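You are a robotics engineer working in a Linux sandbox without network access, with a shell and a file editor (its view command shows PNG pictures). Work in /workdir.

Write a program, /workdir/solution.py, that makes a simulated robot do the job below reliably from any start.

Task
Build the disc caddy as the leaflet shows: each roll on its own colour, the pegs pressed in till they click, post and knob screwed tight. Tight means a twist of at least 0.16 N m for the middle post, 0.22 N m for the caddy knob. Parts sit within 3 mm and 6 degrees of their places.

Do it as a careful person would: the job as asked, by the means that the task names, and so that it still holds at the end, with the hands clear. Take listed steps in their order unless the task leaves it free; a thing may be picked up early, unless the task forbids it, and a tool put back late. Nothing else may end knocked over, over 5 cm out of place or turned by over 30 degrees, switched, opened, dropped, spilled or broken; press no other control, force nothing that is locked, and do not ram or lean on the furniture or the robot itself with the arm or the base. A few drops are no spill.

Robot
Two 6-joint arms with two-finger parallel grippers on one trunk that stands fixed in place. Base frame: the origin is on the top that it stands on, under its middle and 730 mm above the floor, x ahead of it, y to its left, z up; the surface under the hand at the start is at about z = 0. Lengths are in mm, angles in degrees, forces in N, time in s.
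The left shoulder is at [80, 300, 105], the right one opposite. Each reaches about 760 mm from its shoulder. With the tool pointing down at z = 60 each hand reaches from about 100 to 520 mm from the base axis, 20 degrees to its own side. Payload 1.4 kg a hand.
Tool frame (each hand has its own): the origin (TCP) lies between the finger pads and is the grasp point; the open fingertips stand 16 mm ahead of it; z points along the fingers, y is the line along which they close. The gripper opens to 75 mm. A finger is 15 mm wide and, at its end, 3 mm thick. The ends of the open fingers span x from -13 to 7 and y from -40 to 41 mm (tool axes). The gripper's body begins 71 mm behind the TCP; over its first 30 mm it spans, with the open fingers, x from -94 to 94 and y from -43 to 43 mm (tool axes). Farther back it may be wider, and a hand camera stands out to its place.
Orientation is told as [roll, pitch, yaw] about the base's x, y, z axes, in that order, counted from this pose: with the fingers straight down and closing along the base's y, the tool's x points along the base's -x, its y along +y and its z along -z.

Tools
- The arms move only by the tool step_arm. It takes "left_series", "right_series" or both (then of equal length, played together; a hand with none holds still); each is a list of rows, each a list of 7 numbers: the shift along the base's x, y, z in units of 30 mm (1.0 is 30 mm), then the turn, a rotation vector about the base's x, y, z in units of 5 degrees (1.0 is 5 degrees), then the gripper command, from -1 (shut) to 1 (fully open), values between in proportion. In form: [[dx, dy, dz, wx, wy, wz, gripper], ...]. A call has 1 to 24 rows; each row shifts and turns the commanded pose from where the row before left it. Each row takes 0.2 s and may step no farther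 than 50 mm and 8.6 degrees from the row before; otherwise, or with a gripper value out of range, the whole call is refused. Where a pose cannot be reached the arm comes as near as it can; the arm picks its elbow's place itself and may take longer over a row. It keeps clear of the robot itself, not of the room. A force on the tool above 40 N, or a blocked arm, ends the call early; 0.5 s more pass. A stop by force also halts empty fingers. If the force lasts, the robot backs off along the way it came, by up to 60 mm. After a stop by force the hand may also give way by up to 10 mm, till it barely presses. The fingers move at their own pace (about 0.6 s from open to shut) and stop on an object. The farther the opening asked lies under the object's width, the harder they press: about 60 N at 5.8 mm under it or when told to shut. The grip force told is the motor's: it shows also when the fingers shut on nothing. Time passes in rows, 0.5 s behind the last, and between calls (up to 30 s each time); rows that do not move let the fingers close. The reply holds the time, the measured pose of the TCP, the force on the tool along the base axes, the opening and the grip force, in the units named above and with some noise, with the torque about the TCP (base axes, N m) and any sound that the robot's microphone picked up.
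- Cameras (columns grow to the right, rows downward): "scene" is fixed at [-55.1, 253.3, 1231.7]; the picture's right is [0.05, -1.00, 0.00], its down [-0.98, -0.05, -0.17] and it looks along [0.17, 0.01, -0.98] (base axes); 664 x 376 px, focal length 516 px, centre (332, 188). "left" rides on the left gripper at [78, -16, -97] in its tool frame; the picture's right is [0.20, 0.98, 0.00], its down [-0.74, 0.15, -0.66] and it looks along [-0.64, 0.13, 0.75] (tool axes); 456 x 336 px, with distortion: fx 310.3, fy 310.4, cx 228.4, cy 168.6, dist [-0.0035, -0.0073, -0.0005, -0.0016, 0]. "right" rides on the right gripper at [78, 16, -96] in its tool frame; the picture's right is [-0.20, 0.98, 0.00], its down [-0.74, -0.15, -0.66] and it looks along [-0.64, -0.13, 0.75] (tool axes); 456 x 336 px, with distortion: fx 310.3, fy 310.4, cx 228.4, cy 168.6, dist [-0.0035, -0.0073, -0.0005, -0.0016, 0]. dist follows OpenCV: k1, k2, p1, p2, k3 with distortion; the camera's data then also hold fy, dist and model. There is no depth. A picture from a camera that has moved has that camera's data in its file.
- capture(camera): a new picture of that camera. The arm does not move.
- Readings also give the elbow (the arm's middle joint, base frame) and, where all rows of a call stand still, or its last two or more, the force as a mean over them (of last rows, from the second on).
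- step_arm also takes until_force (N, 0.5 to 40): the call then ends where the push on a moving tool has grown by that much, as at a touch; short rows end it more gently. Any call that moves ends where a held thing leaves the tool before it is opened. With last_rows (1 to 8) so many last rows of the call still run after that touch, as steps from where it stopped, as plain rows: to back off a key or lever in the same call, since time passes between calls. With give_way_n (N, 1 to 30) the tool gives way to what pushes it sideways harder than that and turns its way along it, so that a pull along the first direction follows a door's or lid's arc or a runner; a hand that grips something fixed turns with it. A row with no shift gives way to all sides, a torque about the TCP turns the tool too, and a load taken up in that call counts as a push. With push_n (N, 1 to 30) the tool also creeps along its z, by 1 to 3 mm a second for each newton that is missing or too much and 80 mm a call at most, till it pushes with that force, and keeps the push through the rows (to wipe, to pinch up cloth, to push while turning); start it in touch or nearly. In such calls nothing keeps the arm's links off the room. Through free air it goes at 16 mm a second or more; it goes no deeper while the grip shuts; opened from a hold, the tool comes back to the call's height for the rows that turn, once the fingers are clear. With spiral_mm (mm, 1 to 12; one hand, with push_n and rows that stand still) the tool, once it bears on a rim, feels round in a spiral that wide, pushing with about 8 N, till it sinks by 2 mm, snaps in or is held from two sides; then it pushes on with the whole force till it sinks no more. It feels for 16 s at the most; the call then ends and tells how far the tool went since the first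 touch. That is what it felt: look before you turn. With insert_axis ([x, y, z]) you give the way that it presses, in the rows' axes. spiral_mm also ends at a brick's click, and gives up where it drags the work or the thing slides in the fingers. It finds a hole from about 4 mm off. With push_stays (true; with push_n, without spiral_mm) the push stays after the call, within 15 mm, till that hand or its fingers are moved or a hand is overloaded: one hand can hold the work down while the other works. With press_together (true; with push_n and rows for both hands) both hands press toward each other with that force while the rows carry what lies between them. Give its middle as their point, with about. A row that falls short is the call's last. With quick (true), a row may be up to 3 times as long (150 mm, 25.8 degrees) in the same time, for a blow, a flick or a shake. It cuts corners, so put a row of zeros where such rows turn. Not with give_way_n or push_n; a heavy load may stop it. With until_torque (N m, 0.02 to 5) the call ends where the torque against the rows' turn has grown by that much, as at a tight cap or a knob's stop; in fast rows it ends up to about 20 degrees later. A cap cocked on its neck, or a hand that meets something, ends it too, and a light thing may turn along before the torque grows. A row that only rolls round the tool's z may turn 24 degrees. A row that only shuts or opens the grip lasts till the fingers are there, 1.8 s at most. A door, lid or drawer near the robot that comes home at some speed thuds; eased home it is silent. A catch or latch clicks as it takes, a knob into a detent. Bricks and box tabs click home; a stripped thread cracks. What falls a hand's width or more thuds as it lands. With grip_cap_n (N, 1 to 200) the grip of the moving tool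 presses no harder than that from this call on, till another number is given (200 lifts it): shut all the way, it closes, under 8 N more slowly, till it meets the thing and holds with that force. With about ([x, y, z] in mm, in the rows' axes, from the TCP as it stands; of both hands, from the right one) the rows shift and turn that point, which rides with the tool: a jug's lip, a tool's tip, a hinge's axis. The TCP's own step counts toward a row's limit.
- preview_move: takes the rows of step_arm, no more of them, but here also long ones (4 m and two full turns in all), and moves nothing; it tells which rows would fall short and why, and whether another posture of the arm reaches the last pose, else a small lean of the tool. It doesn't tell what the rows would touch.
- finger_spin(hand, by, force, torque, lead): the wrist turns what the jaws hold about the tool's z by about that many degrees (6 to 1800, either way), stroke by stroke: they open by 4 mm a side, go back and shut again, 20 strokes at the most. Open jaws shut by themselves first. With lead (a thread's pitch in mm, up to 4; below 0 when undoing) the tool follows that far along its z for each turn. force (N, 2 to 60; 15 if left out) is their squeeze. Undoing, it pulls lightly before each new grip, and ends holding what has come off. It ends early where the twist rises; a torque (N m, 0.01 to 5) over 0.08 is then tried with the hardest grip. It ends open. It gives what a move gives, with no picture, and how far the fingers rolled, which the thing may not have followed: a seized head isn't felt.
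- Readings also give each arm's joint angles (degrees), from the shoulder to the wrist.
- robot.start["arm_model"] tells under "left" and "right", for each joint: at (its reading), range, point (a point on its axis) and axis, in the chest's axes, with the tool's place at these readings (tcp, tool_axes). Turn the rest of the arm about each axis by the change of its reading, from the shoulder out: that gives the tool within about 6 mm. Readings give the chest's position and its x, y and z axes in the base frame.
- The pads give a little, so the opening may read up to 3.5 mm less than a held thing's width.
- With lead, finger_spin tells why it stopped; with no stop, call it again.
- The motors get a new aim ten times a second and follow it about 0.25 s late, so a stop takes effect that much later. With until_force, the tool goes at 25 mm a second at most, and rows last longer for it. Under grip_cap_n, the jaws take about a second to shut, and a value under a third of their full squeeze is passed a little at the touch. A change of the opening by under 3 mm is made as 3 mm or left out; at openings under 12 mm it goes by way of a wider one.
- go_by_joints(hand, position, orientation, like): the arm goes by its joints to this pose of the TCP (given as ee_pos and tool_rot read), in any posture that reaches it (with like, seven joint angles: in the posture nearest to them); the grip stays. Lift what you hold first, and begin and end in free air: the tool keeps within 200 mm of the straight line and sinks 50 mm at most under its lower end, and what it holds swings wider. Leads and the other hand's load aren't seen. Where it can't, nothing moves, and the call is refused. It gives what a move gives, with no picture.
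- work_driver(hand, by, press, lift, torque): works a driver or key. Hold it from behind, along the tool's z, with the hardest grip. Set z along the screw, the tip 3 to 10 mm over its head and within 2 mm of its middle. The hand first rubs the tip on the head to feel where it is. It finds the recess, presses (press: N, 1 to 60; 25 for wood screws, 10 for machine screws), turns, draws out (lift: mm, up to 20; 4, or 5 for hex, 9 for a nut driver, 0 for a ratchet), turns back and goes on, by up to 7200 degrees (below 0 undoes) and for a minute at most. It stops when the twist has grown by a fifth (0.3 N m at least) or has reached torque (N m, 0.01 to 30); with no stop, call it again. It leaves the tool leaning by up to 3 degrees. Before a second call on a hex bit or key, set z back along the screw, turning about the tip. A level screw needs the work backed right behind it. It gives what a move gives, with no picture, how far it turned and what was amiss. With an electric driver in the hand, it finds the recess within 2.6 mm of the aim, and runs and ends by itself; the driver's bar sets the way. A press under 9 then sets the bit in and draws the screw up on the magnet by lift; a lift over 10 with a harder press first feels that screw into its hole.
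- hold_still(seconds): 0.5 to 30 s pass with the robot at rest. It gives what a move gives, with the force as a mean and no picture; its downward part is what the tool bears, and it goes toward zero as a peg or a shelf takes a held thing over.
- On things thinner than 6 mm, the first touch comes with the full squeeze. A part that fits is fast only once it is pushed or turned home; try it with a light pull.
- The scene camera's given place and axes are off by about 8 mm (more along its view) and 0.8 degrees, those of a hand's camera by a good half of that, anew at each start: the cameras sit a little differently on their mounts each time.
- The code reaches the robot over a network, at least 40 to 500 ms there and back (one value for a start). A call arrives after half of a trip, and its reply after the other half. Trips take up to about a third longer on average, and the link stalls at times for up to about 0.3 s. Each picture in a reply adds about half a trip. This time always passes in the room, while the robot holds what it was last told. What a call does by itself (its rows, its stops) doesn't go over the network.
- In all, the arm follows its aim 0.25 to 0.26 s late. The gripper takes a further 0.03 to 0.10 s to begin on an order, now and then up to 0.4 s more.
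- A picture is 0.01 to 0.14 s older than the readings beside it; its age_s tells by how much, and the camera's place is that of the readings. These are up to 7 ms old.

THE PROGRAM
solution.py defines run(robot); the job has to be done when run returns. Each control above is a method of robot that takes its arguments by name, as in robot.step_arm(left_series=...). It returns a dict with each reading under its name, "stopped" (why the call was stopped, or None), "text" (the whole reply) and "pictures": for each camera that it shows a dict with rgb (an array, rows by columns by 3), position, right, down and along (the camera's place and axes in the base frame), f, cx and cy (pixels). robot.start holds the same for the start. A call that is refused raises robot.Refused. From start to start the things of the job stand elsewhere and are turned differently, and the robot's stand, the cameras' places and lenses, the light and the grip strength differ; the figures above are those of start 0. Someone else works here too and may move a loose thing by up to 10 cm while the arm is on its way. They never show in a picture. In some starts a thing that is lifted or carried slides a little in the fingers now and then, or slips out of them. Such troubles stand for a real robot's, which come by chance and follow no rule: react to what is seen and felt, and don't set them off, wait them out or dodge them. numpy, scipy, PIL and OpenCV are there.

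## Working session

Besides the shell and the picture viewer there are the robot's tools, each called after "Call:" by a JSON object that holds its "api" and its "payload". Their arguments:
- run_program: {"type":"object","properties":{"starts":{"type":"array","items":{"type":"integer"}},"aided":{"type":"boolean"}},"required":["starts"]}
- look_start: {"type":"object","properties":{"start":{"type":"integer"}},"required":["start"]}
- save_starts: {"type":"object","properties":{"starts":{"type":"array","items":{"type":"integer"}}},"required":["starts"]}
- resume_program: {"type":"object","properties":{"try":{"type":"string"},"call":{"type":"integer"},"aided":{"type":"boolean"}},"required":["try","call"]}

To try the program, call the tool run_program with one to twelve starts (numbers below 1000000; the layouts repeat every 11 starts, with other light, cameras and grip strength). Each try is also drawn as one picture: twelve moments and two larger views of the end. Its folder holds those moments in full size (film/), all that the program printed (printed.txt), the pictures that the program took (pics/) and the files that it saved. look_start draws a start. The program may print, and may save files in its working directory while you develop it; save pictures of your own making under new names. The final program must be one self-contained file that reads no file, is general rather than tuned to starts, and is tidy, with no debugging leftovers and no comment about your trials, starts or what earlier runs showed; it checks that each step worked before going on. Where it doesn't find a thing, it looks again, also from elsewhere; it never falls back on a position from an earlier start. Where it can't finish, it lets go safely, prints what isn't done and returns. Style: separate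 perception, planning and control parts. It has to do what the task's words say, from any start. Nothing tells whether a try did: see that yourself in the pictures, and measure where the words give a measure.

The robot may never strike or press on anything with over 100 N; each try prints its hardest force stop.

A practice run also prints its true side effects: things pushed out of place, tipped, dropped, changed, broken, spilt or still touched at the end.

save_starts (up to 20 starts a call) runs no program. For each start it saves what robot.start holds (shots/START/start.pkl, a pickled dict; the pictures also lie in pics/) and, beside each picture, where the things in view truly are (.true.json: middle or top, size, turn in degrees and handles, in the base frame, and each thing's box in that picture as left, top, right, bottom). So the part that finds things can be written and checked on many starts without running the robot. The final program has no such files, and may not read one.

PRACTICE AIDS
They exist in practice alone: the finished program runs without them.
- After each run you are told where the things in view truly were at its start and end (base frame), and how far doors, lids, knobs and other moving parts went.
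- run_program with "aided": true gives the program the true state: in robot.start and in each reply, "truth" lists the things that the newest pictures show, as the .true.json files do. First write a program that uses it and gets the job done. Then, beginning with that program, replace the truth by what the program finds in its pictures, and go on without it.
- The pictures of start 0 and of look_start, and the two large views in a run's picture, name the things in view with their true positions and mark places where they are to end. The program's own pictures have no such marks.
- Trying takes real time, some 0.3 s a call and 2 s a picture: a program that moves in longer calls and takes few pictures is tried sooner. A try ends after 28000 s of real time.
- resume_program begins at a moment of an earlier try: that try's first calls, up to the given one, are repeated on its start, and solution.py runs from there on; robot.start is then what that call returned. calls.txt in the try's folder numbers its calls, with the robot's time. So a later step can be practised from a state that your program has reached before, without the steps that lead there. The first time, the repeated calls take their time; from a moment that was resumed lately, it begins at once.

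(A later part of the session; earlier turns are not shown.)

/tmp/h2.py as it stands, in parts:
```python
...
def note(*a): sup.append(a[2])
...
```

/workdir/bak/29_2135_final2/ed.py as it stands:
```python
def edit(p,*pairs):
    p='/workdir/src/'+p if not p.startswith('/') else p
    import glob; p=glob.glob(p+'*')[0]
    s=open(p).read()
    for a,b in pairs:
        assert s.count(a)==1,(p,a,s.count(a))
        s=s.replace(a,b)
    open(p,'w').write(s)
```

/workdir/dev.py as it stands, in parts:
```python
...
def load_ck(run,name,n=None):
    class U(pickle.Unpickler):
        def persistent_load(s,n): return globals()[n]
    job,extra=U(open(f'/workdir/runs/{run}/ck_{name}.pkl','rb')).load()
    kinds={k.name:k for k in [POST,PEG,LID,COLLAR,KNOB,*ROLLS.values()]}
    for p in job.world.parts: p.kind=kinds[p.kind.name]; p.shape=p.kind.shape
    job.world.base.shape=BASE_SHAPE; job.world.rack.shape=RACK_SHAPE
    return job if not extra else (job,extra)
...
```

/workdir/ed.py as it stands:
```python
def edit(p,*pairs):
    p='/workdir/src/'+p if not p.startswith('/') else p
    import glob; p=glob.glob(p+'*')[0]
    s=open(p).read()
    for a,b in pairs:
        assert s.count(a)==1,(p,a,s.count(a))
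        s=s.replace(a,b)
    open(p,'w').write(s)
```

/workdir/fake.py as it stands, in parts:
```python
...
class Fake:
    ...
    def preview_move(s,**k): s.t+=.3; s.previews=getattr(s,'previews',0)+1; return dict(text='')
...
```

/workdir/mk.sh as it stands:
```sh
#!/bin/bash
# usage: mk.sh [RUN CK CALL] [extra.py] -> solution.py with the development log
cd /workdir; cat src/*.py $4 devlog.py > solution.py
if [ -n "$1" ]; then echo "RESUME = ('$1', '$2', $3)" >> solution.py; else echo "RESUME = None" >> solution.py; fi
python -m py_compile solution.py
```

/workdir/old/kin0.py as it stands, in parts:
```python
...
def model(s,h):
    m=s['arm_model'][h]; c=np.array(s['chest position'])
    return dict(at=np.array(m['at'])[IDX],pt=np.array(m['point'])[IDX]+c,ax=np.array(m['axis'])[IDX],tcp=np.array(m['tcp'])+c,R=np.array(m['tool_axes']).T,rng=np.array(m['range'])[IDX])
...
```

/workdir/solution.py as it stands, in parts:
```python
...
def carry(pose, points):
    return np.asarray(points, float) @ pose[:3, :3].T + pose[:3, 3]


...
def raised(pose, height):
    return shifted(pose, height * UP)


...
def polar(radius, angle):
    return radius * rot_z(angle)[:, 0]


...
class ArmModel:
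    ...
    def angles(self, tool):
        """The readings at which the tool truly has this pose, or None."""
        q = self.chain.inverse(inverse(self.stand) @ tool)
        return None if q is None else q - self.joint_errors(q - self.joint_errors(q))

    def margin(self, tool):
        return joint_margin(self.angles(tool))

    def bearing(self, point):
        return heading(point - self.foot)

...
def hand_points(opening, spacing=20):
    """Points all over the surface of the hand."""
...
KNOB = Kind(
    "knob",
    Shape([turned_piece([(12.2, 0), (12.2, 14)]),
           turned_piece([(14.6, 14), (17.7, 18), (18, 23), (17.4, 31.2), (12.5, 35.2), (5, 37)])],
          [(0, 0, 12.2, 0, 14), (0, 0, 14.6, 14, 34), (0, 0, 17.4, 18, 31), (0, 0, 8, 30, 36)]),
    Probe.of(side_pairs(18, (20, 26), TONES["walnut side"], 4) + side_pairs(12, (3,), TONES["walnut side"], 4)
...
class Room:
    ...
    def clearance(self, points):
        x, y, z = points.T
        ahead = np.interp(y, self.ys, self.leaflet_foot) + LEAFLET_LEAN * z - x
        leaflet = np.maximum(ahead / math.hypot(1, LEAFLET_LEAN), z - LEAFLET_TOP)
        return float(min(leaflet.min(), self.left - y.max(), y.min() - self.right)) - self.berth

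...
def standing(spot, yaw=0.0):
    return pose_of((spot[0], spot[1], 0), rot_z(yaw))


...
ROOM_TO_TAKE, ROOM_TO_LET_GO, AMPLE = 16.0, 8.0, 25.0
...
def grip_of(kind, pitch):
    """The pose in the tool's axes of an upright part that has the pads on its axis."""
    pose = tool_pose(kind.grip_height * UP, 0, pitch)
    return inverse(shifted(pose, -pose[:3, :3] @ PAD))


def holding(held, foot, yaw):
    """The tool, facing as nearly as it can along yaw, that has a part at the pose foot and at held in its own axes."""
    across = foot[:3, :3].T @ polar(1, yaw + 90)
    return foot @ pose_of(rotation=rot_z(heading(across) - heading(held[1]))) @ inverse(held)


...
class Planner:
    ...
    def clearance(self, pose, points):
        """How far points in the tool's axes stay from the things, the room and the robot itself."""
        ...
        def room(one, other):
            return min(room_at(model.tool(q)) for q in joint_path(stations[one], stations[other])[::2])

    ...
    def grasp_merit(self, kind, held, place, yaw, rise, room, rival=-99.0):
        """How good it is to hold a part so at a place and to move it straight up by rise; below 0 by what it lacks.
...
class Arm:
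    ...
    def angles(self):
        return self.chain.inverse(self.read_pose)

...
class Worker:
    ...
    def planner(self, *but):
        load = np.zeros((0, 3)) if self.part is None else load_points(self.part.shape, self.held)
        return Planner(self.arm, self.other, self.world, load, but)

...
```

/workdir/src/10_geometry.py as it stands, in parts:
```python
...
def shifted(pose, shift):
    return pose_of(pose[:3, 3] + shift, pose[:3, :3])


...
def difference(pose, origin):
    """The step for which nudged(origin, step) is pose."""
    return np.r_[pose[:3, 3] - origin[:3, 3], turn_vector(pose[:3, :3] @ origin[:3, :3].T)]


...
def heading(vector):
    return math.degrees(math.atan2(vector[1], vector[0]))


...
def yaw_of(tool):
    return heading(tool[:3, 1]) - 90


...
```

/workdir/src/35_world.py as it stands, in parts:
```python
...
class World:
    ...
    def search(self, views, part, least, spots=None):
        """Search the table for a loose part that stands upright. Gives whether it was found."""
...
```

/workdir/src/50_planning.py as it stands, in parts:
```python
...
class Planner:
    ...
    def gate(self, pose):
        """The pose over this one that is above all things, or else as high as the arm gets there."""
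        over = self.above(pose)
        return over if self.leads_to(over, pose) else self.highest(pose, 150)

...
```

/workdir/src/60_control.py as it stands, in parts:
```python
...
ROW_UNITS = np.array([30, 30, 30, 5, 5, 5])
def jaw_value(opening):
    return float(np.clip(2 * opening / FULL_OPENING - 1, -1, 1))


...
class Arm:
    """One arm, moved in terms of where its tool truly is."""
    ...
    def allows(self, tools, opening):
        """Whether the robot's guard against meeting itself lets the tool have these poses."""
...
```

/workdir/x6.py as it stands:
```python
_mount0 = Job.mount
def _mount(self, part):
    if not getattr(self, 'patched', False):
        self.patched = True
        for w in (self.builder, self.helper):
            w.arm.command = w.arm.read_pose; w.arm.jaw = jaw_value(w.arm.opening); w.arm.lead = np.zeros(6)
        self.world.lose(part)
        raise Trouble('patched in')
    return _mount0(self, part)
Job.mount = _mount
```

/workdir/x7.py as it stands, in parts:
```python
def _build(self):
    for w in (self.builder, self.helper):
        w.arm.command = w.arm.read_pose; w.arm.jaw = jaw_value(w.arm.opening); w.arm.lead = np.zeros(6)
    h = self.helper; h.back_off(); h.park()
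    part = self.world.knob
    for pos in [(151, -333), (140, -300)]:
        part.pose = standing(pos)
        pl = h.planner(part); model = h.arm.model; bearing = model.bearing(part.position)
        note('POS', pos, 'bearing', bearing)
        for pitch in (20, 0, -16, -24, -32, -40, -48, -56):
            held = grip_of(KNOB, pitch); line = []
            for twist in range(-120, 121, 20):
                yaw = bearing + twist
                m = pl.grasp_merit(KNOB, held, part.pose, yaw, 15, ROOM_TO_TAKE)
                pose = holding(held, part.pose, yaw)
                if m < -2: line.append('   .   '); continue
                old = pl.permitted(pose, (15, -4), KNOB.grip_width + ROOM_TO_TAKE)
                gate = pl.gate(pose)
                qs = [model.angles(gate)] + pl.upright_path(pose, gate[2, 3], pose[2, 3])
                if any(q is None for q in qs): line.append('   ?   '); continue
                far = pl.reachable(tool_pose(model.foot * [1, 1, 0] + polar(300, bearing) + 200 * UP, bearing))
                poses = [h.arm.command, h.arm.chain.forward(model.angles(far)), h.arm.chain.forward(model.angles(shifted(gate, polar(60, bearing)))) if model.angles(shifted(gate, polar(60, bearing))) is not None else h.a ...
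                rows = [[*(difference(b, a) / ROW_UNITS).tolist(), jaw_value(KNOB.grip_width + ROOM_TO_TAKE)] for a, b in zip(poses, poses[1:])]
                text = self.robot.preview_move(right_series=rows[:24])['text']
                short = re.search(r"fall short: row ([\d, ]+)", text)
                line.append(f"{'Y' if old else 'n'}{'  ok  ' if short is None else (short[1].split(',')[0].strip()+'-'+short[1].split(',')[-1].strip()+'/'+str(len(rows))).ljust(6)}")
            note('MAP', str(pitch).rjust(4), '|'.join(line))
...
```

Call:
{"api": "resume_program", "payload": {"try": "078_start196", "call": 927, "aided": true}}

```text
start 196: the program ran to its end; ended at 1293 s after 17 calls; force stops 0; side effects: none; picture: runs/081_start196/film.png
truly, at the start (base frame, mm): caddy base middle [260.0, 47.0, 18.0], turned -88.0 degrees; disc roll middle [294.0, -179.0, 24.0], turned 75.0 degrees; disc roll middle [154.0, -114.0, 24.0], turned 102.0 degrees; disc roll middle [291.0, -107.0, 24.0], turned 88.0 degrees; disc roll middle [168.0, -195.0, 24.0], turned 83.0 degrees; disc roll middle [396.0, -104.0, 24.0], turned 94.0 degrees; caddy lid middle [482.0, 301.0, 13.0], turned 99.0 degrees; brass collar middle [375.0, -166.0, 8.0], turned 85.0 degrees; guide peg middle [189.0, 338.0, 48.0], turned 74.0 degrees; guide peg middle [177.0, 299.0, 48.0], turned 74.0 degrees; guide peg middle [166.0, 261.0, 48.0], turned 74.0 degrees; guide peg middle [155.0, 222.0, 48.0], turned 74.0 degrees; guide peg middle [235.0, 324.0, 48.0], turned 74.0 degrees; guide peg middle [223.0, 286.0, 48.0], turned 74.0 degrees; guide peg middle [212.0, 247.0, 48.0], turned 74.0 degrees; guide peg middle [201.0, 209.0, 48.0], turned 74.0 degrees
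truly, at the end (base frame, mm): caddy base middle [261.0, 47.0, 18.0], turned -88.0 degrees; disc roll middle [203.0, 45.0, 46.0], turned 127.0 degrees; disc roll middle [245.0, -8.0, 46.0], turned 71.0 degrees; disc roll middle [309.0, 15.0, 46.0], turned 74.0 degrees; disc roll middle [307.0, 83.0, 46.0], turned 70.0 degrees; disc roll middle [241.0, 100.0, 46.0], turned 41.0 degrees; caddy lid middle [260.0, 48.0, 127.0], turned 61.0 degrees; brass collar middle [261.0, 47.0, 148.0], turned 59.0 degrees; guide peg middle [343.0, 80.0, 64.0], turned -56.0 degrees; guide peg middle [255.0, 135.0, 64.0], turned -25.0 degrees; guide peg middle [317.0, -22.0, 64.0], turned -12.0 degrees; guide peg middle [313.0, 118.0, 64.0], turned 19.0 degrees; guide peg middle [260.0, -41.0, 64.0], turned -17.0 degrees; guide peg middle [344.0, 19.0, 64.0], turned -50.0 degrees; middle post middle [261.0, 47.0, 94.0], turned -126.0 degrees; caddy knob middle [161.0, -329.0, 19.0], turned 91.0 degrees
Not done: knob
```

```bash
cd /workdir && grep -E "MAP|POS" runs/081_start196/notes.txt | cut -d']' -f2-; sed -n 1,30p src/30_models.py; sed -n 118,180p src/30_models.py; sed -n '/^class ArmModel/,/^# ====/p' src/10_geometry.py | head -80
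```

```text
 POS (151, -333) bearing -21.32458787047888
 MAP   20    .   |   .   |   .   |   .   |   .   |   .   |   .   |   .   |   .   |   .   |   .   |   .   |   .   
 MAP    0    .   |   .   |   .   |   .   |   .   |   .   |   .   |   .   |   .   |   .   |   .   |   .   |   .   
 MAP  -16    .   |   .   |   .   |Y  ok  |   .   |   .   |   .   |   .   |   .   |n9-11/11|   .   |   .   |   .   
 MAP  -24    .   |   .   |   .   |   .   |   .   |   .   |   .   |   .   |   .   |   .   |   .   |   .   |   .   
 MAP  -32    .   |   .   |n8-9/9 |   .   |   .   |   .   |   .   |   .   |   .   |   .   |n8-9/9 |   .   |   .   
 MAP  -40    .   |   .   |n6-9/9 |   .   |   .   |   .   |   .   |   .   |   .   |   .   |n7-9/9 |   .   |   .   
 MAP  -48    .   |   .   |   .   |   .   |   .   |   .   |Y  ok  |   .   |   .   |   .   |   .   |   .   |   .   
 MAP  -56    .   |   .   |   .   |   .   |   .   |   .   |   .   |   .   |   .   |   .   |   .   |   .   |   .   
 POS (140, -300) bearing 0.8413083687640363
 MAP   20    .   |   .   |   .   |   .   |   .   |   .   |   .   |   .   |   .   |   .   |   .   |   .   |   .   
 MAP    0    .   |   .   |   .   |   .   |   .   |   .   |   .   |   .   |   .   |   .   |   .   |   .   |   .   
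 MAP  -16    .   |   .   |   .   |   .   |   .   |   .   |   .   |   .   |   .   |   .   |   .   |   .   |   .   
 MAP  -24    .   |   .   |   .   |   .   |   .   |   .   |   .   |   .   |   .   |   .   |   .   |   .   |   .   
 MAP  -32    .   |   .   |   .   |   .   |   .   |   .   |   .   |   .   |   .   |   .   |   .   |   .   |   .   
 MAP  -40    .   |   .   |   .   |   .   |   .   |   .   |   .   |   .   |   .   |   .   |   .   |   .   |   .   
 MAP  -48    .   |   .   |   .   |   .   |   .   |   .   |   .   |   .   |   .   |   .   |   .   |   .   |   .   
 MAP  -56    .   |   .   |   .   |   .   |   .   |   .   |   .   |   .   |   .   |   .   |   .   |   .   |   .   
# ======================================================================================
# The shapes of the hand and of the kit (origin at the foot of a thing, z up)
# ======================================================================================

# The robot's camera mast, the arms' feet and their plates, as cylinders (x, y, radius, top)
ROBOT_CYLINDERS = [(0, 0, 58, 70), (0, 0, 42, 150), (-35, 0, 45, 280), (-100, 0, 60, 900),
                   (60, 300, 52, 105), (60, -300, 52, 105), *((60, y, 42, 8) for y in (-365, -235, 235, 365))]
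UPPER_ARM_RADIUS = 38.0
WRIST_MOTOR = np.array(list(itertools.product((0, 50, 100), (-33, 33), (-33, 35))), float)
FULL_OPENING = 75.0
PAD = np.array([-1.0, 0.0, 10.0])
# z, least x, greatest x, and the inner and outer face measured from half the opening
FINGER_LEVELS = [(16.2, -4.5, 6.4, 0.1, 2.9), (2.9, -16.6, 6.4, 0.1, 5.2), (-10.8, -29.3, 6.5, 1.0, 7.6),
                 (-28.0, -45.2, 6.6, 2.1, 14.7), (-39.0, -54.0, 7.0, 3.0, 19.5), (-50.0, -73.0, 7.0, 4.0, 24.5),
                 (-56.5, -94.0, 7.0, 4.5, 25.5), (-68.0, -94.0, 7.0, 4.5, 25.5)]
# The ranges of x, y and z of the gripper's body, its camera and the wrist
HAND_BOXES = [((-94, 7), (-43, 43), (-101, -62.5)), ((68, 102), (-32, 32), (-122, -88)),
              ((-75, -13), (-31, 31), (-140, -101)), ((-13, 30), (-14, 14), (-145, -122)),
              ((30, 68), (-22, 22), (-130, -108)), ((-76, -12), (-32, 32), (-195, -140))]


def finger_sections(opening):
    """The fingers as 2 x 2 x 2 arrays of corners, tips first."""
    return [np.array([[[(x, side * (opening / 2 + y), level[0]) for y in level[3:]] for x in level[1:3]]
                      for level in pair])
            for pair in zip(FINGER_LEVELS, FINGER_LEVELS[1:]) for side in (-1, 1)]


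def hand_sections(opening, boxes=HAND_BOXES):
    boxes = [np.array(list(itertools.product(*box)), float).reshape(2, 2, 2, 3) for box in boxes]

    @property
    def radius(self):
        return self.shape.bulk[:, 2].max()

    def resting(self, axis):
        """Its pose on the table at the origin, standing or else lying along a level axis."""
        return pose_of((1 - axis[2]) * (self.radius * UP - self.height / 3 * axis), frames_along(axis, (1, 1, 1)))


def roll_kind(colour):
    top, side = TONES[colour], np.subtract(TONES[colour], (0.6, 0, 0))
    shape = Shape([turned_piece([(25, 0), (25, 48)])] + [turned_piece([(25, z)]) for z in (17, 31, 48)],
                  [(0, 0, 25, 0, 48)])
    probe = Probe.of(side_pairs(25, (8, 39), side, 4) + rim_pairs(25, 48, range(60, 301, 30), top, 5)
                     + seam_pairs(25, 24, 39, TONES["band"]) + seam_pairs(25, 39, 24, side)
                     + seam_pairs(25, 9, 24, side))
    return Kind(colour + " roll", shape, probe, 39, 50, 20, (8, 0, 16, 24, 32, -8, 40, -16, -24), 13)


ROLLS = {colour: roll_kind(colour) for colour in COLOURS}
POST = Kind(
    "post",
    Shape([turned_piece([(13.8, 0.7), (13.8, 92.3)]), turned_piece([(13.8, 16.5)]),
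           turned_piece([(4, 92), (4, 142.2), (2.8, 143.7)])],
          [(0, 0, 13.8, 0, 92), (0, 0, 4, 92, 143)]),
    Probe.of(side_pairs(14, range(22, 90, 12), TONES["walnut side"], 4) + side_pairs(14, (7,), TONES["brass side"], 4)
             + seam_pairs(14, 7, 22, TONES["brass side"]) + seam_pairs(14, 22, 7, TONES["walnut side"])
             + side_pairs(4, (108, 124), TONES["brass side"], 4)),
    76, 28, 200, (0, 8, 16, 24, 32), 14, 6, 0.16)
PEG = Kind(
    "peg",
    Shape([turned_piece([(6, 10)] + [(6 * math.cos(a), 75 + 6 * math.sin(a)) for a in np.linspace(0, 1.5, 6)])],
          [(0, 0, 4.8, 0, 10), (0, 0, 6, 10, 76), (0, 0, 3, 76, 80)]),
    Probe.of(side_pairs(6, range(18, 76, 8), TONES["beech"], 2.5)
             + [((0, y, 78), (-5, 2 * y, 84), TONES["beech"]) for y in (-2, 0, 2)]),
    62, 12, 200, (0, 8, 16, 24, 32), 10)
LID = Kind(
    "lid",
    Shape([turned_piece([(103.1, 0), (103.1, 4)]), turned_piece([(19.7, 4.3), (19.7, 25.9)]),
           turned_piece([(19.7, 25.9)]), turned_piece([(4.5, 26)])], [(0, 0, 19.7, 4.3, 26)], [(0, 0, 104, 0, 4)]),
    Probe.of(rim_pairs(104, 4, range(0, 360, 24), TONES["under the lid"], 7)
             + rim_pairs(20, 26, range(90, 271, 30), TONES["beech"], 5)
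             + [(polar(30, a) + 4 * UP, polar(20, a) + 15 * UP, TONES["under the lid"]) for a in range(-60, 61, 20)]),
    16, 40, 200, (20, 24, 16, 28, 34, 8, 0), 52)
COLLAR = Kind(
    "collar",
    Shape([turned_piece([(12.6, 0), (12.6, 15.8)]), turned_piece([(5.2, 16)])], [(0, 0, 12.6, 0, 16)]),
    Probe.of(side_pairs(13, (4, 10), TONES["brass side"], 3)
             + rim_pairs(13, 16, range(90, 271, 45), TONES["brass top"], 4)
             + [(polar(13, a) + 6 * UP, polar(19, a), TONES["brass side"]) for a in (-40, 0, 40)]
             + [((0, 0, 16), (0, y, 16), TONES["bore"]) for y in (-9, 9)]),
    12, 25, 200, (20, 24, 16, 28, 34, 8, 0), 26)
KNOB = Kind(
    "knob",
    Shape([turned_piece([(12.2, 0), (12.2, 14)]),
           turned_piece([(14.6, 14), (17.7, 18), (18, 23), (17.4, 31.2), (12.5, 35.2), (5, 37)])],
          [(0, 0, 12.2, 0, 14), (0, 0, 14.6, 14, 34), (0, 0, 17.4, 18, 31), (0, 0, 8, 30, 36)]),
    Probe.of(side_pairs(18, (20, 26), TONES["walnut side"], 4) + side_pairs(12, (3,), TONES["walnut side"], 4)
             + [(polar(9, a) + 35 * UP, polar(24, a) + 32 * UP, TONES["walnut top"]) for a in range(100, 261, 40)]
             + [(polar(12, a) + 5 * UP, polar(19, a), TONES["walnut side"]) for a in (-40, 0, 40)]),
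    25, 36, 200, (20, 24, 16, 28, 34, 8, 0), 12, 8, 0.22)

class ArmModel:
    """Where tool and camera truly are at given joint readings: offsets, sag, play and the camera's mount."""

    # The first joint's offset cannot be told from views of one thing, so it is held at zero
    ERROR_SPREAD = np.r_[0.02, np.full(5, 2.5), 0.2, 0.2, 1.0, 1.0, 0.2, 0.5]

    def __init__(self, chain, mount, errors=np.zeros(12), stand=np.eye(4)):
        self.chain, self.mount, self.errors, self.stand = chain, mount, errors, stand
        self.foot = carry(stand, chain.foot)

    def joint_errors(self, q):
        torques = self.chain.weight_torques(q)
        sag, play = self.errors[6:10] * torques[1:5], self.errors[10:] * np.tanh(torques[4:] / 0.04)
        return self.errors[:6] + np.r_[0, sag, 0] + np.r_[np.zeros(4), play]

    def tool(self, q):
        return self.stand @ self.chain.forward(q + self.joint_errors(q))

    def links(self, q):
        """Where shoulder and elbow are, and the pose of the wrist's motor."""
        _, points, axes = self.chain.frames(q + self.errors[:6])
        ahead, across = self.chain.sign * axes[4], axes[3]
        wrist = pose_of(points[4], np.c_[ahead, across, np.cross(ahead, across)])
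        return *carry(self.stand, points[1:3]), self.stand @ wrist

    def camera(self, q):
        return self.tool(q) @ self.mount

    def angles(self, tool):
        """The readings at which the tool truly has this pose, or None."""
        q = self.chain.inverse(inverse(self.stand) @ tool)
        return None if q is None else q - self.joint_errors(q - self.joint_errors(q))

    def margin(self, tool):
        return joint_margin(self.angles(tool))

    def bearing(self, point):
        return heading(point - self.foot)

    def shifted_to(self, seen, known):
        """This model in the frame of another arm, by one thing's pose as each of them has it."""
        return ArmModel(self.chain, self.mount, self.errors, known @ inverse(seen) @ self.stand)

    def calibrated(self, sightings):
        """The model that best explains (readings, pose of one level thing as the camera saw it) pairs.

        Also gives that thing's pose and each sighting's misfit in units of its expected noise."""
        def model_of(x):
            return ArmModel(self.chain, pose_of(x[12:15], turn(x[15:18])) @ self.mount, x[:12], self.stand)

        def level_pose(x):
            return pose_of(x[18:21], rot_z(x[21]))

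        def misfits(x):
            model, pose = model_of(x), level_pose(x)
            return np.array([difference(model.camera(q) @ seen, pose) for q, seen in sightings]) / noise

        noise = np.array([0.7, 0.7, 0.4, 0.14, 0.14, 0.25])
        spread = np.r_[self.ERROR_SPREAD, np.full(3, 0.4), np.full(3, 0.3)]
        first = self.camera(sightings[0][0]) @ sightings[0][1]
        guess = np.r_[self.errors, np.zeros(6), first[:2, 3], 0, heading(first[:3, 0])]
        x = least_squares(lambda x: np.r_[misfits(x).ravel(), x[:18] / spread, x[20] / 0.5],
                          guess, loss="soft_l1", f_scale=1.5, max_nfev=40).x
        return model_of(x), level_pose(x), abs(misfits(x)).max(1)
```

```bash
cd /workdir && cp bak/solution_final2.py solution.py; cat > t95.py <<'E'
from dev import *
job=load_ck('079_start196','18'); W=job.world; h=job.helper
job.world.room.__dict__.setdefault('berth',12.0)
h.arm.opening if hasattr(h.arm,'reading') else 0
for kind,part in ((KNOB,W.knob),):
  for r in (85,90,95,100,105,110,120,130):
    part.pose=standing(h.arm.model.foot+polar(r,-17)); pl=h.planner(part); b=pl.model.bearing(part.position)
    line=[]
    for pitch in (8,0,-8,-16,-24,-32,-40,-44,-48,-52,-56,-60):
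        g=grip_of(kind,pitch)
        ms=np.array([pl.grasp_merit(kind,g,part.pose,b+t,15,ROOM_TO_TAKE) for t in range(-130,131,5)])
        ts=np.arange(-130,131,5)[ms>0]
        line.append(f"{pitch}:{len(ts)}"+(f"({abs(ts).min()})" if len(ts) else ''))
    print(kind.name,r,' '.join(line))
part=W.knob; part.pose=standing((151,-333)); pl=h.planner(part); b=pl.model.bearing(part.position)
for pitch in (0,-16,-24,-32,-40,-44,-48,-52,-56):
  for t in (0,-30,-60):
    g=grip_of(KNOB,pitch); pose=holding(g,part.pose,b+t); hand=hand_points(KNOB.grip_width+ROOM_TO_TAKE,5)
    q=pl.model.angles(pose)
    print(pitch,t,'q',None if q is None else q.round(),'margin',round(pl.model.margin(pose),1),round(pl.model.margin(raised(pose,15)),1),'clear',round(pl.clearance(pose,hand),1),'table',round(carry(pose,hand)[:,2].min(),1))
E
python3 t95.py
```

```text
knob 85 8:0 0:0 -8:0 -16:0 -24:0 -32:2(75) -40:2(85) -44:0 -48:0 -52:0 -56:0 -60:0
knob 90 8:0 0:0 -8:0 -16:2(60) -24:4(65) -32:8(65) -40:8(75) -44:6(85) -48:0 -52:0 -56:0 -60:0
knob 95 8:0 0:0 -8:2(55) -16:6(55) -24:8(60) -32:12(60) -40:14(65) -44:17(0) -48:0 -52:0 -56:0 -60:0
knob 100 8:0 0:2(50) -8:4(55) -16:10(55) -24:12(55) -32:16(55) -40:21(0) -44:26(0) -48:0 -52:0 -56:0 -60:0
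knob 105 8:0 0:4(50) -8:10(50) -16:14(50) -24:18(50) -32:18(55) -40:29(0) -44:32(0) -48:0 -52:0 -56:0 -60:0
knob 110 8:2(50) 0:12(50) -8:22(45) -16:24(45) -24:24(50) -32:31(0) -40:41(0) -44:44(0) -48:0 -52:0 -56:0 -60:0
knob 120 8:28(45) 0:28(45) -8:28(45) -16:30(45) -24:37(0) -32:49(0) -40:49(0) -44:46(0) -48:0 -52:0 -56:0 -60:0
knob 130 8:33(40) 0:34(40) -8:34(40) -16:38(35) -24:51(0) -32:51(0) -40:52(0) -44:48(0) -48:0 -52:0 -56:0 -60:0
0 0 q [-20. -31. 147.  59.  92.   4.] margin 28.2 24.7 clear -35.5 table 18.8
0 -30 q [-30. -32. 147.  60.  92.  25.] margin 27.7 24.1 clear -29.1 table 18.8
0 -60 q [-39. -36. 149.  62.  91.  45.] margin 26.0 22.2 clear -14.1 table 18.8
-16 0 q [-20. -11. 140.  62.  92.   4.] margin 25.6 21.5 clear -33.5 table 18.1
-16 -30 q [-35. -13. 141.  62.  87.  19.] margin 25.7 21.5 clear -28.7 table 18.1
-16 -60 q [-50. -18. 144.  62.  84.  33.] margin 25.6 21.3 clear 1.2 table 18.1
-24 0 q [-20.  -2. 136.  65.  92.   4.] margin 23.2 19.2 clear -23.1 table 17.9
-24 -30 q [-37.  -3. 138.  64.  86.  16.] margin 23.6 19.6 clear -28.6 table 17.9
-24 -60 q [-54.  -8. 142.  64.  81.  28.] margin 24.5 20.2 clear -0.2 table 17.9
-32 0 q [-20.   7. 132.  68.  92.   4.] margin 20.5 16.6 clear -13.5 table 17.9
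-32 -30 q [-38.   6. 134.  67.  85.  15.] margin 21.2 17.2 clear -21.7 table 17.9
-32 -60 q [-56.   1. 139.  65.  79.  25.] margin 22.9 18.8 clear -2.6 table 17.9
-40 0 q [-20.  16. 129.  71.  92.   4.] margin 17.4 13.8 clear -5.3 table 16.2
-40 -30 q [-39.  15. 131.  70.  84.  13.] margin 18.4 14.7 clear -13.8 table 16.2
-40 -60 q [-58.  10. 136.  67.  78.  21.] margin 21.0 17.0 clear -5.9 table 16.2
-44 0 q [-20.  20. 127.  72.  92.   4.] margin 15.8 12.3 clear -1.8 table 8.2
-44 -30 q [-39.  19. 129.  71.  84.  12.] margin 16.9 13.3 clear -10.0 table 8.2
-44 -60 q [-59.  14. 135.  68.  77.  20.] margin 19.9 16.0 clear -7.0 table 8.2
-48 0 q [-20.  24. 125.  74.  92.   4.] margin 14.2 10.8 clear 1.3 table 0.4
-48 -30 q [-39.  23. 127.  73.  84.  11.] margin 15.4 11.9 clear -6.6 table 0.4
-48 -60 q [-59.  19. 133.  69.  76.  18.] margin 18.7 14.9 clear -7.8 table 0.4
-52 0 q [-20.  28. 124.  75.  92.   4.] margin 12.5 9.3 clear 4.1 table -7.3
-52 -30 q [-40.  27. 126.  74.  83.  11.] margin 13.8 10.5 clear -3.4 table -7.3
-52 -60 q [-60.  23. 132.  71.  76.  17.] margin 17.4 13.8 clear -8.1 table -7.3
-56 0 q [-20.  32. 122.  77.  92.   4.] margin 10.8 7.7 clear 6.5 table -14.9
-56 -30 q [-40.  31. 124.  76.  83.  10.] margin 12.2 9.0 clear -0.5 table -14.9
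-56 -60 q [-60.  28. 130.  72.  75.  16.] margin 16.1 12.6 clear -7.8 table -14.9
```

```bash
cd /workdir && for r in runs/077_start* runs/079_start196 runs/080_start196; do echo -n "$r: "; grep preview_move $r/notes.txt | grep -oE "every row|fall short: row [0-9, ]+" | sort | uniq -c | tr '\n' ';' | sed 's/fall short: row//g; s/  */ /g'; echo; done; grep preview_move runs/080_start196/notes.txt | grep "row 1" | cut -c1-250 | head -8
```

```text
runs/077_start178:  65 every row; 1 1 ; 11 1, 2, 3 ; 7 2, 3 ;
runs/077_start179:  104 every row; 1 1 ; 8 1, 2, 3 ; 2 4 ;
runs/077_start180:  108 every row; 1 1 ; 4 1, 2, 3 ;
runs/077_start181:  122 every row; 1 1 ; 4 1, 2 ; 2 3 ; 4 4 ;
runs/077_start182:  117 every row; 1 1 ; 2 1, 2 ; 1 1, 2, 3 ; 4 2, 3 ; 31 3 ; 12 3, 4 ; 158 4 ;
runs/077_start183:  102 every row; 1 1 ; 3 1, 2 ; 4 1, 2, 3 ; 22 4 ;
runs/077_start184:  97 every row; 2 1 ; 8 1, 2 ; 6 4 ;
runs/077_start185:  131 every row; 9 1 ; 9 1, 2 ; 5 1, 2, 3 ; 12 3 ;
runs/077_start186:  95 every row; 3 1 ; 2 1, 2 ; 4 1, 2, 3 ; 2 4 ;
runs/077_start187:  71 every row; 1 1 ; 65 1, 2, 3 ; 40 2, 3 ; 32 3 ;
runs/077_start188:  109 every row; 2 1 ; 2 1, 2 ; 4 1, 2, 3 ; 4 3 ; 2 4 ;
runs/077_start193:  113 every row; 1 1 ; 2 1, 2 ; 1 1, 2, 3 ; 1 2, 3 ; 31 3 ; 6 3, 4 ; 156 4 ;
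runs/079_start196:  127 every row; 7 1 ; 6 1, 2 ; 8 1, 2, 3 ; 12 3 ;
runs/080_start196:  25 every row; 7 1 ; 4 1, 2 ; 8 1, 2, 3 ; 19 2, 3 ; 10 3 ;
[942 p3 t1306]   ! preview_move ['right hand would fall short: row 1 (row 1: joint 4 at its end (1 is at the shoulder); short by 452.0 mm and 39.0 degrees; another posture of the arm reaches the last pose)']
[958 p3 t1306]   ! preview_move ['left hand would fall short: row 1, 2, 3 (row 1: joint 4 at its end (1 is at the shoulder); short by 566.0 mm and 14.0 degrees; another posture of the arm reaches the last pose)']
[959 p3 t1306]   ! preview_move ['left hand would fall short: row 1 (row 1: joint 4 at its end (1 is at the shoulder); short by 546.0 mm and 30.0 degrees; another posture of the arm reaches the last pose)']
[960 p3 t1306]   ! preview_move ['left hand would fall short: row 1 (row 1: joint 4 at its end (1 is at the shoulder); short by 553.0 mm and 75.0 degrees; another posture of the arm reaches the last pose)']
[961 p3 t1306]   ! preview_move ['left hand would fall short: row 1, 2 (row 1: joint 4 at its end (1 is at the shoulder); short by 555.0 mm and 96.0 degrees; another posture of the arm reaches the last pose)']
[995 p11 t1358]   ! preview_move ["right hand would fall short: row 1, 2, 3 (row 1: the arm would meet the robot's body; short by 332.0 mm and 88.0 degrees; another posture of the arm reaches the last pose)"]
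[996 p11 t1358]   ! preview_move ["right hand would fall short: row 1, 2, 3 (row 1: the arm would meet the robot's body; short by 335.0 mm and 104.0 degrees; another posture of the arm reaches the last pose)"]
[997 p11 t1358]   ! preview_move ["right hand would fall short: row 1, 2, 3 (row 1: the arm would meet the robot's body; short by 336.0 mm and 110.0 degrees; another posture of the arm reaches the last pose)"]
```

```bash
cd /workdir && python3 - <<'E'
from ed import edit
edit('60',('''    def allows(self, tools, opening):
        """Whether the robot's guard against meeting itself lets the tool have these poses."""
        via = shifted(tools[0], polar(120, self.model.bearing(tools[0][:3, 3])))
        angles = [self.model.angles(tool) for tool in tools]
        if any(q is None for q in angles):
            return False
        poses = [self.command, via, *map(self.chain.forward, angles)]
''','''    def allows(self, gate, tools, opening):
        """Whether the robot's guard against meeting itself lets the tool have these poses, coming by way of gate."""
        over, *angles = [self.model.angles(tool) for tool in (gate, *tools)]
        if any(q is None for q in (over, *angles)):
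            return False
        way_in = [*np.linspace(self.angles, over, 8)[1:], *np.linspace(over, angles[0], 5)[1:-1]]
        poses = [self.command, *map(self.chain.forward, way_in + angles)]
'''),
('''        return short is None or short[1].strip() == "1" or "would meet" not in text
''','''        return short is None or int(short[1].split(",")[-1]) <= len(way_in) or "would meet" not in text
'''))
edit('50',('''        return self.allows(tools, opening)
''','''        return self.allows(self.gate(tools[0]), tools, opening)
'''),
('STEEP_PITCHES = (-16, -24, -32, -40, 42, 50)','STEEP_PITCHES = (-16, -24, -32, -40, -45, 42, 50)'))
edit('80',('ATTEMPTS = 8','ATTEMPTS = 12'))
E
grep -n "ATTEMPTS" src/*.py; grep -n "allows" src/*.py fake.py
cat > x8.py <<'E'
_new_allows = Arm.allows
def _old_allows(self, tools, opening):
    via = shifted(tools[0], polar(120, self.model.bearing(tools[0][:3, 3])))
    angles = [self.model.angles(tool) for tool in tools]
    if any(q is None for q in angles):
        return False
    poses = [self.command, via, *map(self.chain.forward, angles)]
    rows = [[*(difference(after, before) / ROW_UNITS).tolist(), jaw_value(opening)] for before, after in zip(poses, poses[1:])]
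    text = self.robot.preview_move(**{f"{self.side}_series": rows})["text"]
    short = re.search(r"fall short: row ([\d, ]+)", text)
    return short is None or short[1].strip() == "1" or "would meet" not in text
def _both(self, gate, tools, opening):
    old = _old_allows(self, tools, opening); new = _new_allows(self, gate, tools, opening)
    note('VERDICT', self.side, 'old', old, 'new', new, tools[-1][:3, 3].round(), round(yaw_of(tools[-1])))
    return new
Arm.allows = _both
E
cat x6.py x8.py > x9.py; ./mk.sh 079_start196 18 927 x9.py
```

```text
src/80_job.py:5:ATTEMPTS = 12
src/80_job.py:50:        for attempt in range(ATTEMPTS):
src/80_job.py:186:            for spot in worker.planner().free_spots(worker.part, worker.arm.model.foot)[:ATTEMPTS]:
src/50_planning.py:79:        self.model, self.allows, self.world, self.but = arm.model, arm.allows, world, but
src/50_planning.py:112:        return self.allows(self.gate(tools[0]), tools, opening)
src/50_planning.py:230:        """High up, and swung outward as far as the room allows."""
src/60_control.py:80:    def allows(self, gate, tools, opening):
```

Call:
{"api": "resume_program", "payload": {"try": "078_start196", "call": 927, "aided": true}}

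```text
start 196: the program ran to its end; ended at 1713 s after 588 calls; force stops 0; side effects: none; picture: runs/082_start196/film.png
truly, at the start (base frame, mm): caddy base middle [260.0, 47.0, 18.0], turned -88.0 degrees; disc roll middle [294.0, -179.0, 24.0], turned 75.0 degrees; disc roll middle [154.0, -114.0, 24.0], turned 102.0 degrees; disc roll middle [291.0, -107.0, 24.0], turned 88.0 degrees; disc roll middle [168.0, -195.0, 24.0], turned 83.0 degrees; disc roll middle [396.0, -104.0, 24.0], turned 94.0 degrees; caddy lid middle [482.0, 301.0, 13.0], turned 99.0 degrees; brass collar middle [375.0, -166.0, 8.0], turned 85.0 degrees; guide peg middle [189.0, 338.0, 48.0], turned 74.0 degrees; guide peg middle [177.0, 299.0, 48.0], turned 74.0 degrees; guide peg middle [166.0, 261.0, 48.0], turned 74.0 degrees; guide peg middle [155.0, 222.0, 48.0], turned 74.0 degrees; guide peg middle [235.0, 324.0, 48.0], turned 74.0 degrees; guide peg middle [223.0, 286.0, 48.0], turned 74.0 degrees; guide peg middle [212.0, 247.0, 48.0], turned 74.0 degrees; guide peg middle [201.0, 209.0, 48.0], turned 74.0 degrees
truly, at the end (base frame, mm): caddy base middle [261.0, 47.0, 18.0], turned -88.0 degrees; disc roll middle [203.0, 45.0, 46.0], turned 127.0 degrees; disc roll middle [245.0, -8.0, 46.0], turned 71.0 degrees; disc roll middle [309.0, 15.0, 46.0], turned 74.0 degrees; disc roll middle [307.0, 83.0, 46.0], turned 70.0 degrees; disc roll middle [241.0, 100.0, 46.0], turned 41.0 degrees; caddy lid middle [260.0, 48.0, 127.0], turned 61.0 degrees; brass collar middle [261.0, 47.0, 148.0], turned 59.0 degrees; guide peg middle [343.0, 80.0, 64.0], turned -56.0 degrees; guide peg middle [255.0, 135.0, 64.0], turned -25.0 degrees; guide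 peg middle [175.0, 69.0, 64.0], turned -31.0 degrees; guide peg middle [213.0, -28.0, 64.0], turned -31.0 degrees; guide peg middle [317.0, -22.0, 64.0], turned -12.0 degrees; guide peg middle [313.0, 118.0, 64.0], turned 19.0 degrees; guide peg middle [176.0, 21.0, 64.0], turned -19.0 degrees; guide peg middle [260.0, -41.0, 64.0], turned -17.0 degrees
Trouble: patched in
Trouble: the fingers did not get the knob
Trouble: something is in the way down
Trouble: the knob is out of reach
Trouble: the knob is out of reach
Trouble: the knob is out of reach
Trouble: the fingers did not get the knob
Trouble: something is in the way down
Trouble: the knob is out of reach
Trouble: something is in the way down
Trouble: the knob is out of reach
Trouble: something is in the way down
Stopped: too many attempts at one step
Not done: knob
```

```bash
cd /workdir && cp bak/solution_final2.py solution.py; grep -v settle runs/082_start196/notes.txt | grep -v "grip knob None" | grep -v "preview_move" | grep -v "old False new False" | grep -v "VERDICT left" | cut -c1-190 | sed 's/right hand out of reach, approached as far as the arm can//' | head -90; grep VERDICT runs/082_start196/notes.txt | awk '{print $5,$6,$7,$8,$9}' | sort | uniq -c
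```

```text
[927 p0 t0] ===== knob
[927 p0 t0] TROUBLE patched in
[937 p3 t1298] search knob [(158.0, -335.0, 0.0, 0.5), (238.0, -378.0, 0.0, 0.27)]
[941 p3 t1306] VERDICT right old True new True [ 155. -336.   31.] -81
[943 p3 t1306] VERDICT right old True new True [160. -84.  31.] -47
[947 p3 t1306] VERDICT right old True new True [ 155. -337.   31.] -91
[949 p3 t1306] VERDICT right old True new True [ 154. -338.   30.] -96
[959 p3 t1306] VERDICT right old True new False [ 154. -339.   29.] -96
[967 p3 t1306] VERDICT right old True new True [ 155. -339.   29.] -91
[973 p3 t1306] VERDICT right old True new True [ 161. -336.   29.] -21
[973 p3 t1306] grip knob -32 35
[987 p3 t1306] grip knob 20 32
[989 p3 t1306] VERDICT right old True new True [ 154. -338.   30.] -96
[992 p4 t1328] locate knob [-5.65  1.89 -0.08] 0.95 42 0.65
[995 p5 t1333] locate knob [-3.67  3.29  0.15] 0.99 71 0.35
[996 p5 t1335]   ! step_arm [": row 2 (row 2: the arm would meet the robot's body; short by 14.0 mm and 0.0 degrees)"]
[997 p6 t1335] locate knob [ 0.13 -0.18  0.36] 0.99 75 0.39
[997 p6 t1335] grasp miss 21.80277739117544 [-0.53  0.44  0.16]
[998 p6 t1336]   ! step_arm [": row 1 (row 1: the arm would meet the robot's body; short by 11.0 mm and 0.0 degrees)"]
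[999 p6 t1337]   ! step_arm [": row 1 (row 1: the arm would meet the robot's body; short by 13.0 mm and 0.0 degrees)"]
[1000 p6 t1338]   ! step_arm [": row 1 (row 1: the arm would meet the robot's body; short by 13.0 mm and 0.0 degrees)"]
[1001 p7 t1338] locate knob [0.07 0.07 0.34] 0.95 72 0.37
[1001 p7 t1338] grasp miss 21.81315863504088 [-0.53  0.43  0.26]
[1002 p7 t1340]   ! step_arm [": row 1 (row 1: the arm would meet the robot's body; short by 12.0 mm and 0.0 degrees)"]
[1003 p7 t1341]   ! step_arm [": row 1 (row 1: the arm would meet the robot's body; short by 12.0 mm and 0.0 degrees)"]
[1004 p7 t1342]   ! step_arm [": row 1 (row 1: the arm would meet the robot's body; short by 12.0 mm and 0.0 degrees)"]
[1005 p8 t1342] locate knob [0.   0.1  0.32] 0.93 71 0.37
[1005 p8 t1342] grasp miss 21.765842994968956 [-0.62  0.45  0.27]
[1006 p8 t1343]   ! step_arm [": row 1 (row 1: the arm would meet the robot's body; short by 12.0 mm and 0.0 degrees)"]
[1007 p8 t1344]   ! step_arm [": row 1 (row 1: the arm would meet the robot's body; short by 12.0 mm and 0.0 degrees)"]
[1008 p8 t1345]   ! step_arm [": row 1 (row 1: the arm would meet the robot's body; short by 12.0 mm and 0.0 degrees)"]
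[1009 p8 t1347] opening 0.0 43.5 held [-25.84  -2.11  49.52]
[1009 p8 t1347] TROUBLE the fingers did not get the knob
[1018 p11 t1360] search knob [(158.0, -342.0, 0.0, 0.48), (163.0, -372.0, 0.0, 0.27)]
[1021 p11 t1365] VERDICT right old True new True [ 155. -340.   31.] -75
[1025 p11 t1371] VERDICT right old True new True [ 156. -343.   31.] -85
[1027 p11 t1371] VERDICT right old True new True [160. -84.  31.] -47
[1031 p11 t1371] VERDICT right old True new True [ 155. -344.   31.] -95
[1033 p11 t1371] VERDICT right old True new True [ 155. -345.   30.] -100
[1035 p11 t1371] VERDICT right old True new True [ 154. -346.   29.] -110
[1039 p11 t1371] VERDICT right old True new True [ 161. -344.   29.] -25
[1039 p11 t1371] grip knob -24 37
[1049 p11 t1371] grip knob 20 32
[1053 p11 t1371] VERDICT right old True new True [ 155. -344.   31.] -95
[1056 p12 t1387] locate knob [-6.14  9.37 -0.04] 0.96 24 0.57
[1060 p13 t1393] locate knob [-4.29  2.53 -0.61] 0.93 68 0.39
[1061 p13 t1395]   ! step_arm [": row 1 (row 1: the arm would meet the robot's body; short by 8.0 mm and 1.0 degrees)"]
[1061 p13 t1395] TROUBLE something is in the way down
[1089 p13 t1414] TROUBLE the knob is out of reach
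[1115 p13 t1417] TROUBLE the knob is out of reach
[1139 p13 t1417] TROUBLE the knob is out of reach
[1146 p16 t1448] search knob [(158.0, -343.0, 0.0, 0.51), (240.0, -383.0, 0.0, 0.26)]
[1149 p16 t1452] VERDICT right old True new True [ 155. -341.   31.] -75
[1157 p16 t1452] VERDICT right old True new True [ 157. -340.   31.] 45
[1159 p16 t1452] VERDICT right old True new True [160. -84.  31.] -47
[1171 p16 t1452] VERDICT right old True new True [ 157. -339.   31.] 55
[1189 p16 t1452] VERDICT right old True new False [ 155. -346.   30.] -100
[1191 p16 t1452] VERDICT right old True new True [ 155. -346.   30.] -95
[1209 p16 t1452] VERDICT right old True new True [ 160. -344.   29.] -25
[1213 p16 t1452] VERDICT right old True new True [ 161. -344.   29.] -25
[1213 p16 t1452] grip knob -16 31
[1223 p16 t1452] grip knob 20 32
[1231 p16 t1452] VERDICT right old True new True [ 157. -340.   31.] 45
[1234 p17 t1489] locate knob [-1.85 11.54  0.01] 1.0 14 0.4
[1237 p18 t1494] locate knob [-8.31 -0.13  0.25] 0.84 64 0.34
[1238 p18 t1495]   ! step_arm [": row 1 (row 1: the arm would meet the robot's body; short by 5.0 mm and 0.0 degrees)"]
[1239 p19 t1495] locate knob [0.   0.23 0.35] 0.82 63 0.36
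[1239 p19 t1495] grasp miss 25.05718391440502 [-0.11 -0.84  0.1 ]
[1240 p19 t1497]   ! step_arm [": row 1 (row 1: the arm would meet the robot's body; short by 7.0 mm and 0.0 degrees)"]
[1241 p19 t1498]   ! step_arm [": row 1 (row 1: the arm would meet the robot's body; short by 7.0 mm and 0.0 degrees)"]
[1242 p19 t1499]   ! step_arm [": row 1 (row 1: the arm would meet the robot's body; short by 7.0 mm and 0.0 degrees)"]
[1243 p20 t1499] locate knob [0.08 0.08 0.3 ] 0.85 66 0.39
[1243 p20 t1499] grasp miss 23.983290255355932 [-0.16 -0.63  0.08]
[1244 p20 t1500]   ! step_arm [": row 1 (row 1: the arm would meet the robot's body; short by 7.0 mm and 0.0 degrees)"]
[1245 p20 t1501]   ! step_arm [": row 1 (row 1: the arm would meet the robot's body; short by 7.0 mm and 0.0 degrees)"]
[1246 p20 t1502]   ! step_arm [": row 1 (row 1: the arm would meet the robot's body; short by 6.0 mm and 0.0 degrees)"]
[1247 p21 t1502] locate knob [-0.04  0.01  0.3 ] 0.87 68 0.35
[1247 p21 t1502] grasp miss 23.97985142432556 [-0.16 -0.63  0.08]
[1248 p21 t1504]   ! step_arm [": row 1 (row 1: the arm would meet the robot's body; short by 7.0 mm and 0.0 degrees)"]
[1249 p21 t1505]   ! step_arm [": row 1 (row 1: the arm would meet the robot's body; short by 7.0 mm and 0.0 degrees)"]
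[1250 p21 t1506]   ! step_arm [": row 1 (row 1: the arm would meet the robot's body; short by 7.0 mm and 0.0 degrees)"]
[1251 p21 t1507] opening 0.0 41.1 held [-11.78   3.35  57.3 ]
[1251 p21 t1507] TROUBLE the fingers did not get the knob
[1262 p24 t1523] search knob [(158.0, -344.0, 0.0, 0.48), (240.0, -381.0, 0.0, 0.27)]
[1265 p24 t1528] VERDICT right old True new True [ 155. -341.   31.] -76
[1275 p24 t1534] VERDICT right old True new True [ 156. -341.   31.] 44
[1277 p24 t1534] VERDICT right old True new True [160. -84.  31.] -47
[1285 p24 t1534] VERDICT right old False new True [ 157. -340.   31.] 49
[1295 p24 t1534] VERDICT right old False new True [ 157. -339.   30.] 59
[1297 p24 t1534] VERDICT right old True new True [ 153. -348.   29.] -111
     33 left old True new True
    138 right old False new False
      4 right old False new True
      3 right old True new False
     38 right old True new True
```

```bash
cd /workdir && cat > t96.py <<'E'
from dev import *
import glob
for f in sorted(glob.glob('runs/07[479]_start*/ck_18.pkl')):
    run=f.split('/')[1]
    try: job=load_ck(run,'18')
    except Exception as e: print(run,'x'); continue
    h=job.helper.arm
    if h.calibrated: print(run,h.side,'foot',h.model.foot,'mast',carry(h.model.stand,(0,0,0)),'yaw',round(heading(h.model.stand[:3,0]),2))
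E
python3 t96.py
```

```text
074_start174 right foot [  77.09 -300.95  105.  ] mast [20.07 -0.37 -0.  ] yaw -0.57
077_start185 right foot [  69.89 -300.49  104.96] mast [16.05  0.68 -0.04] yaw -1.17
079_start196 right foot [  69.13 -301.04  104.97] mast [16.26  0.3  -0.03] yaw -1.36
```

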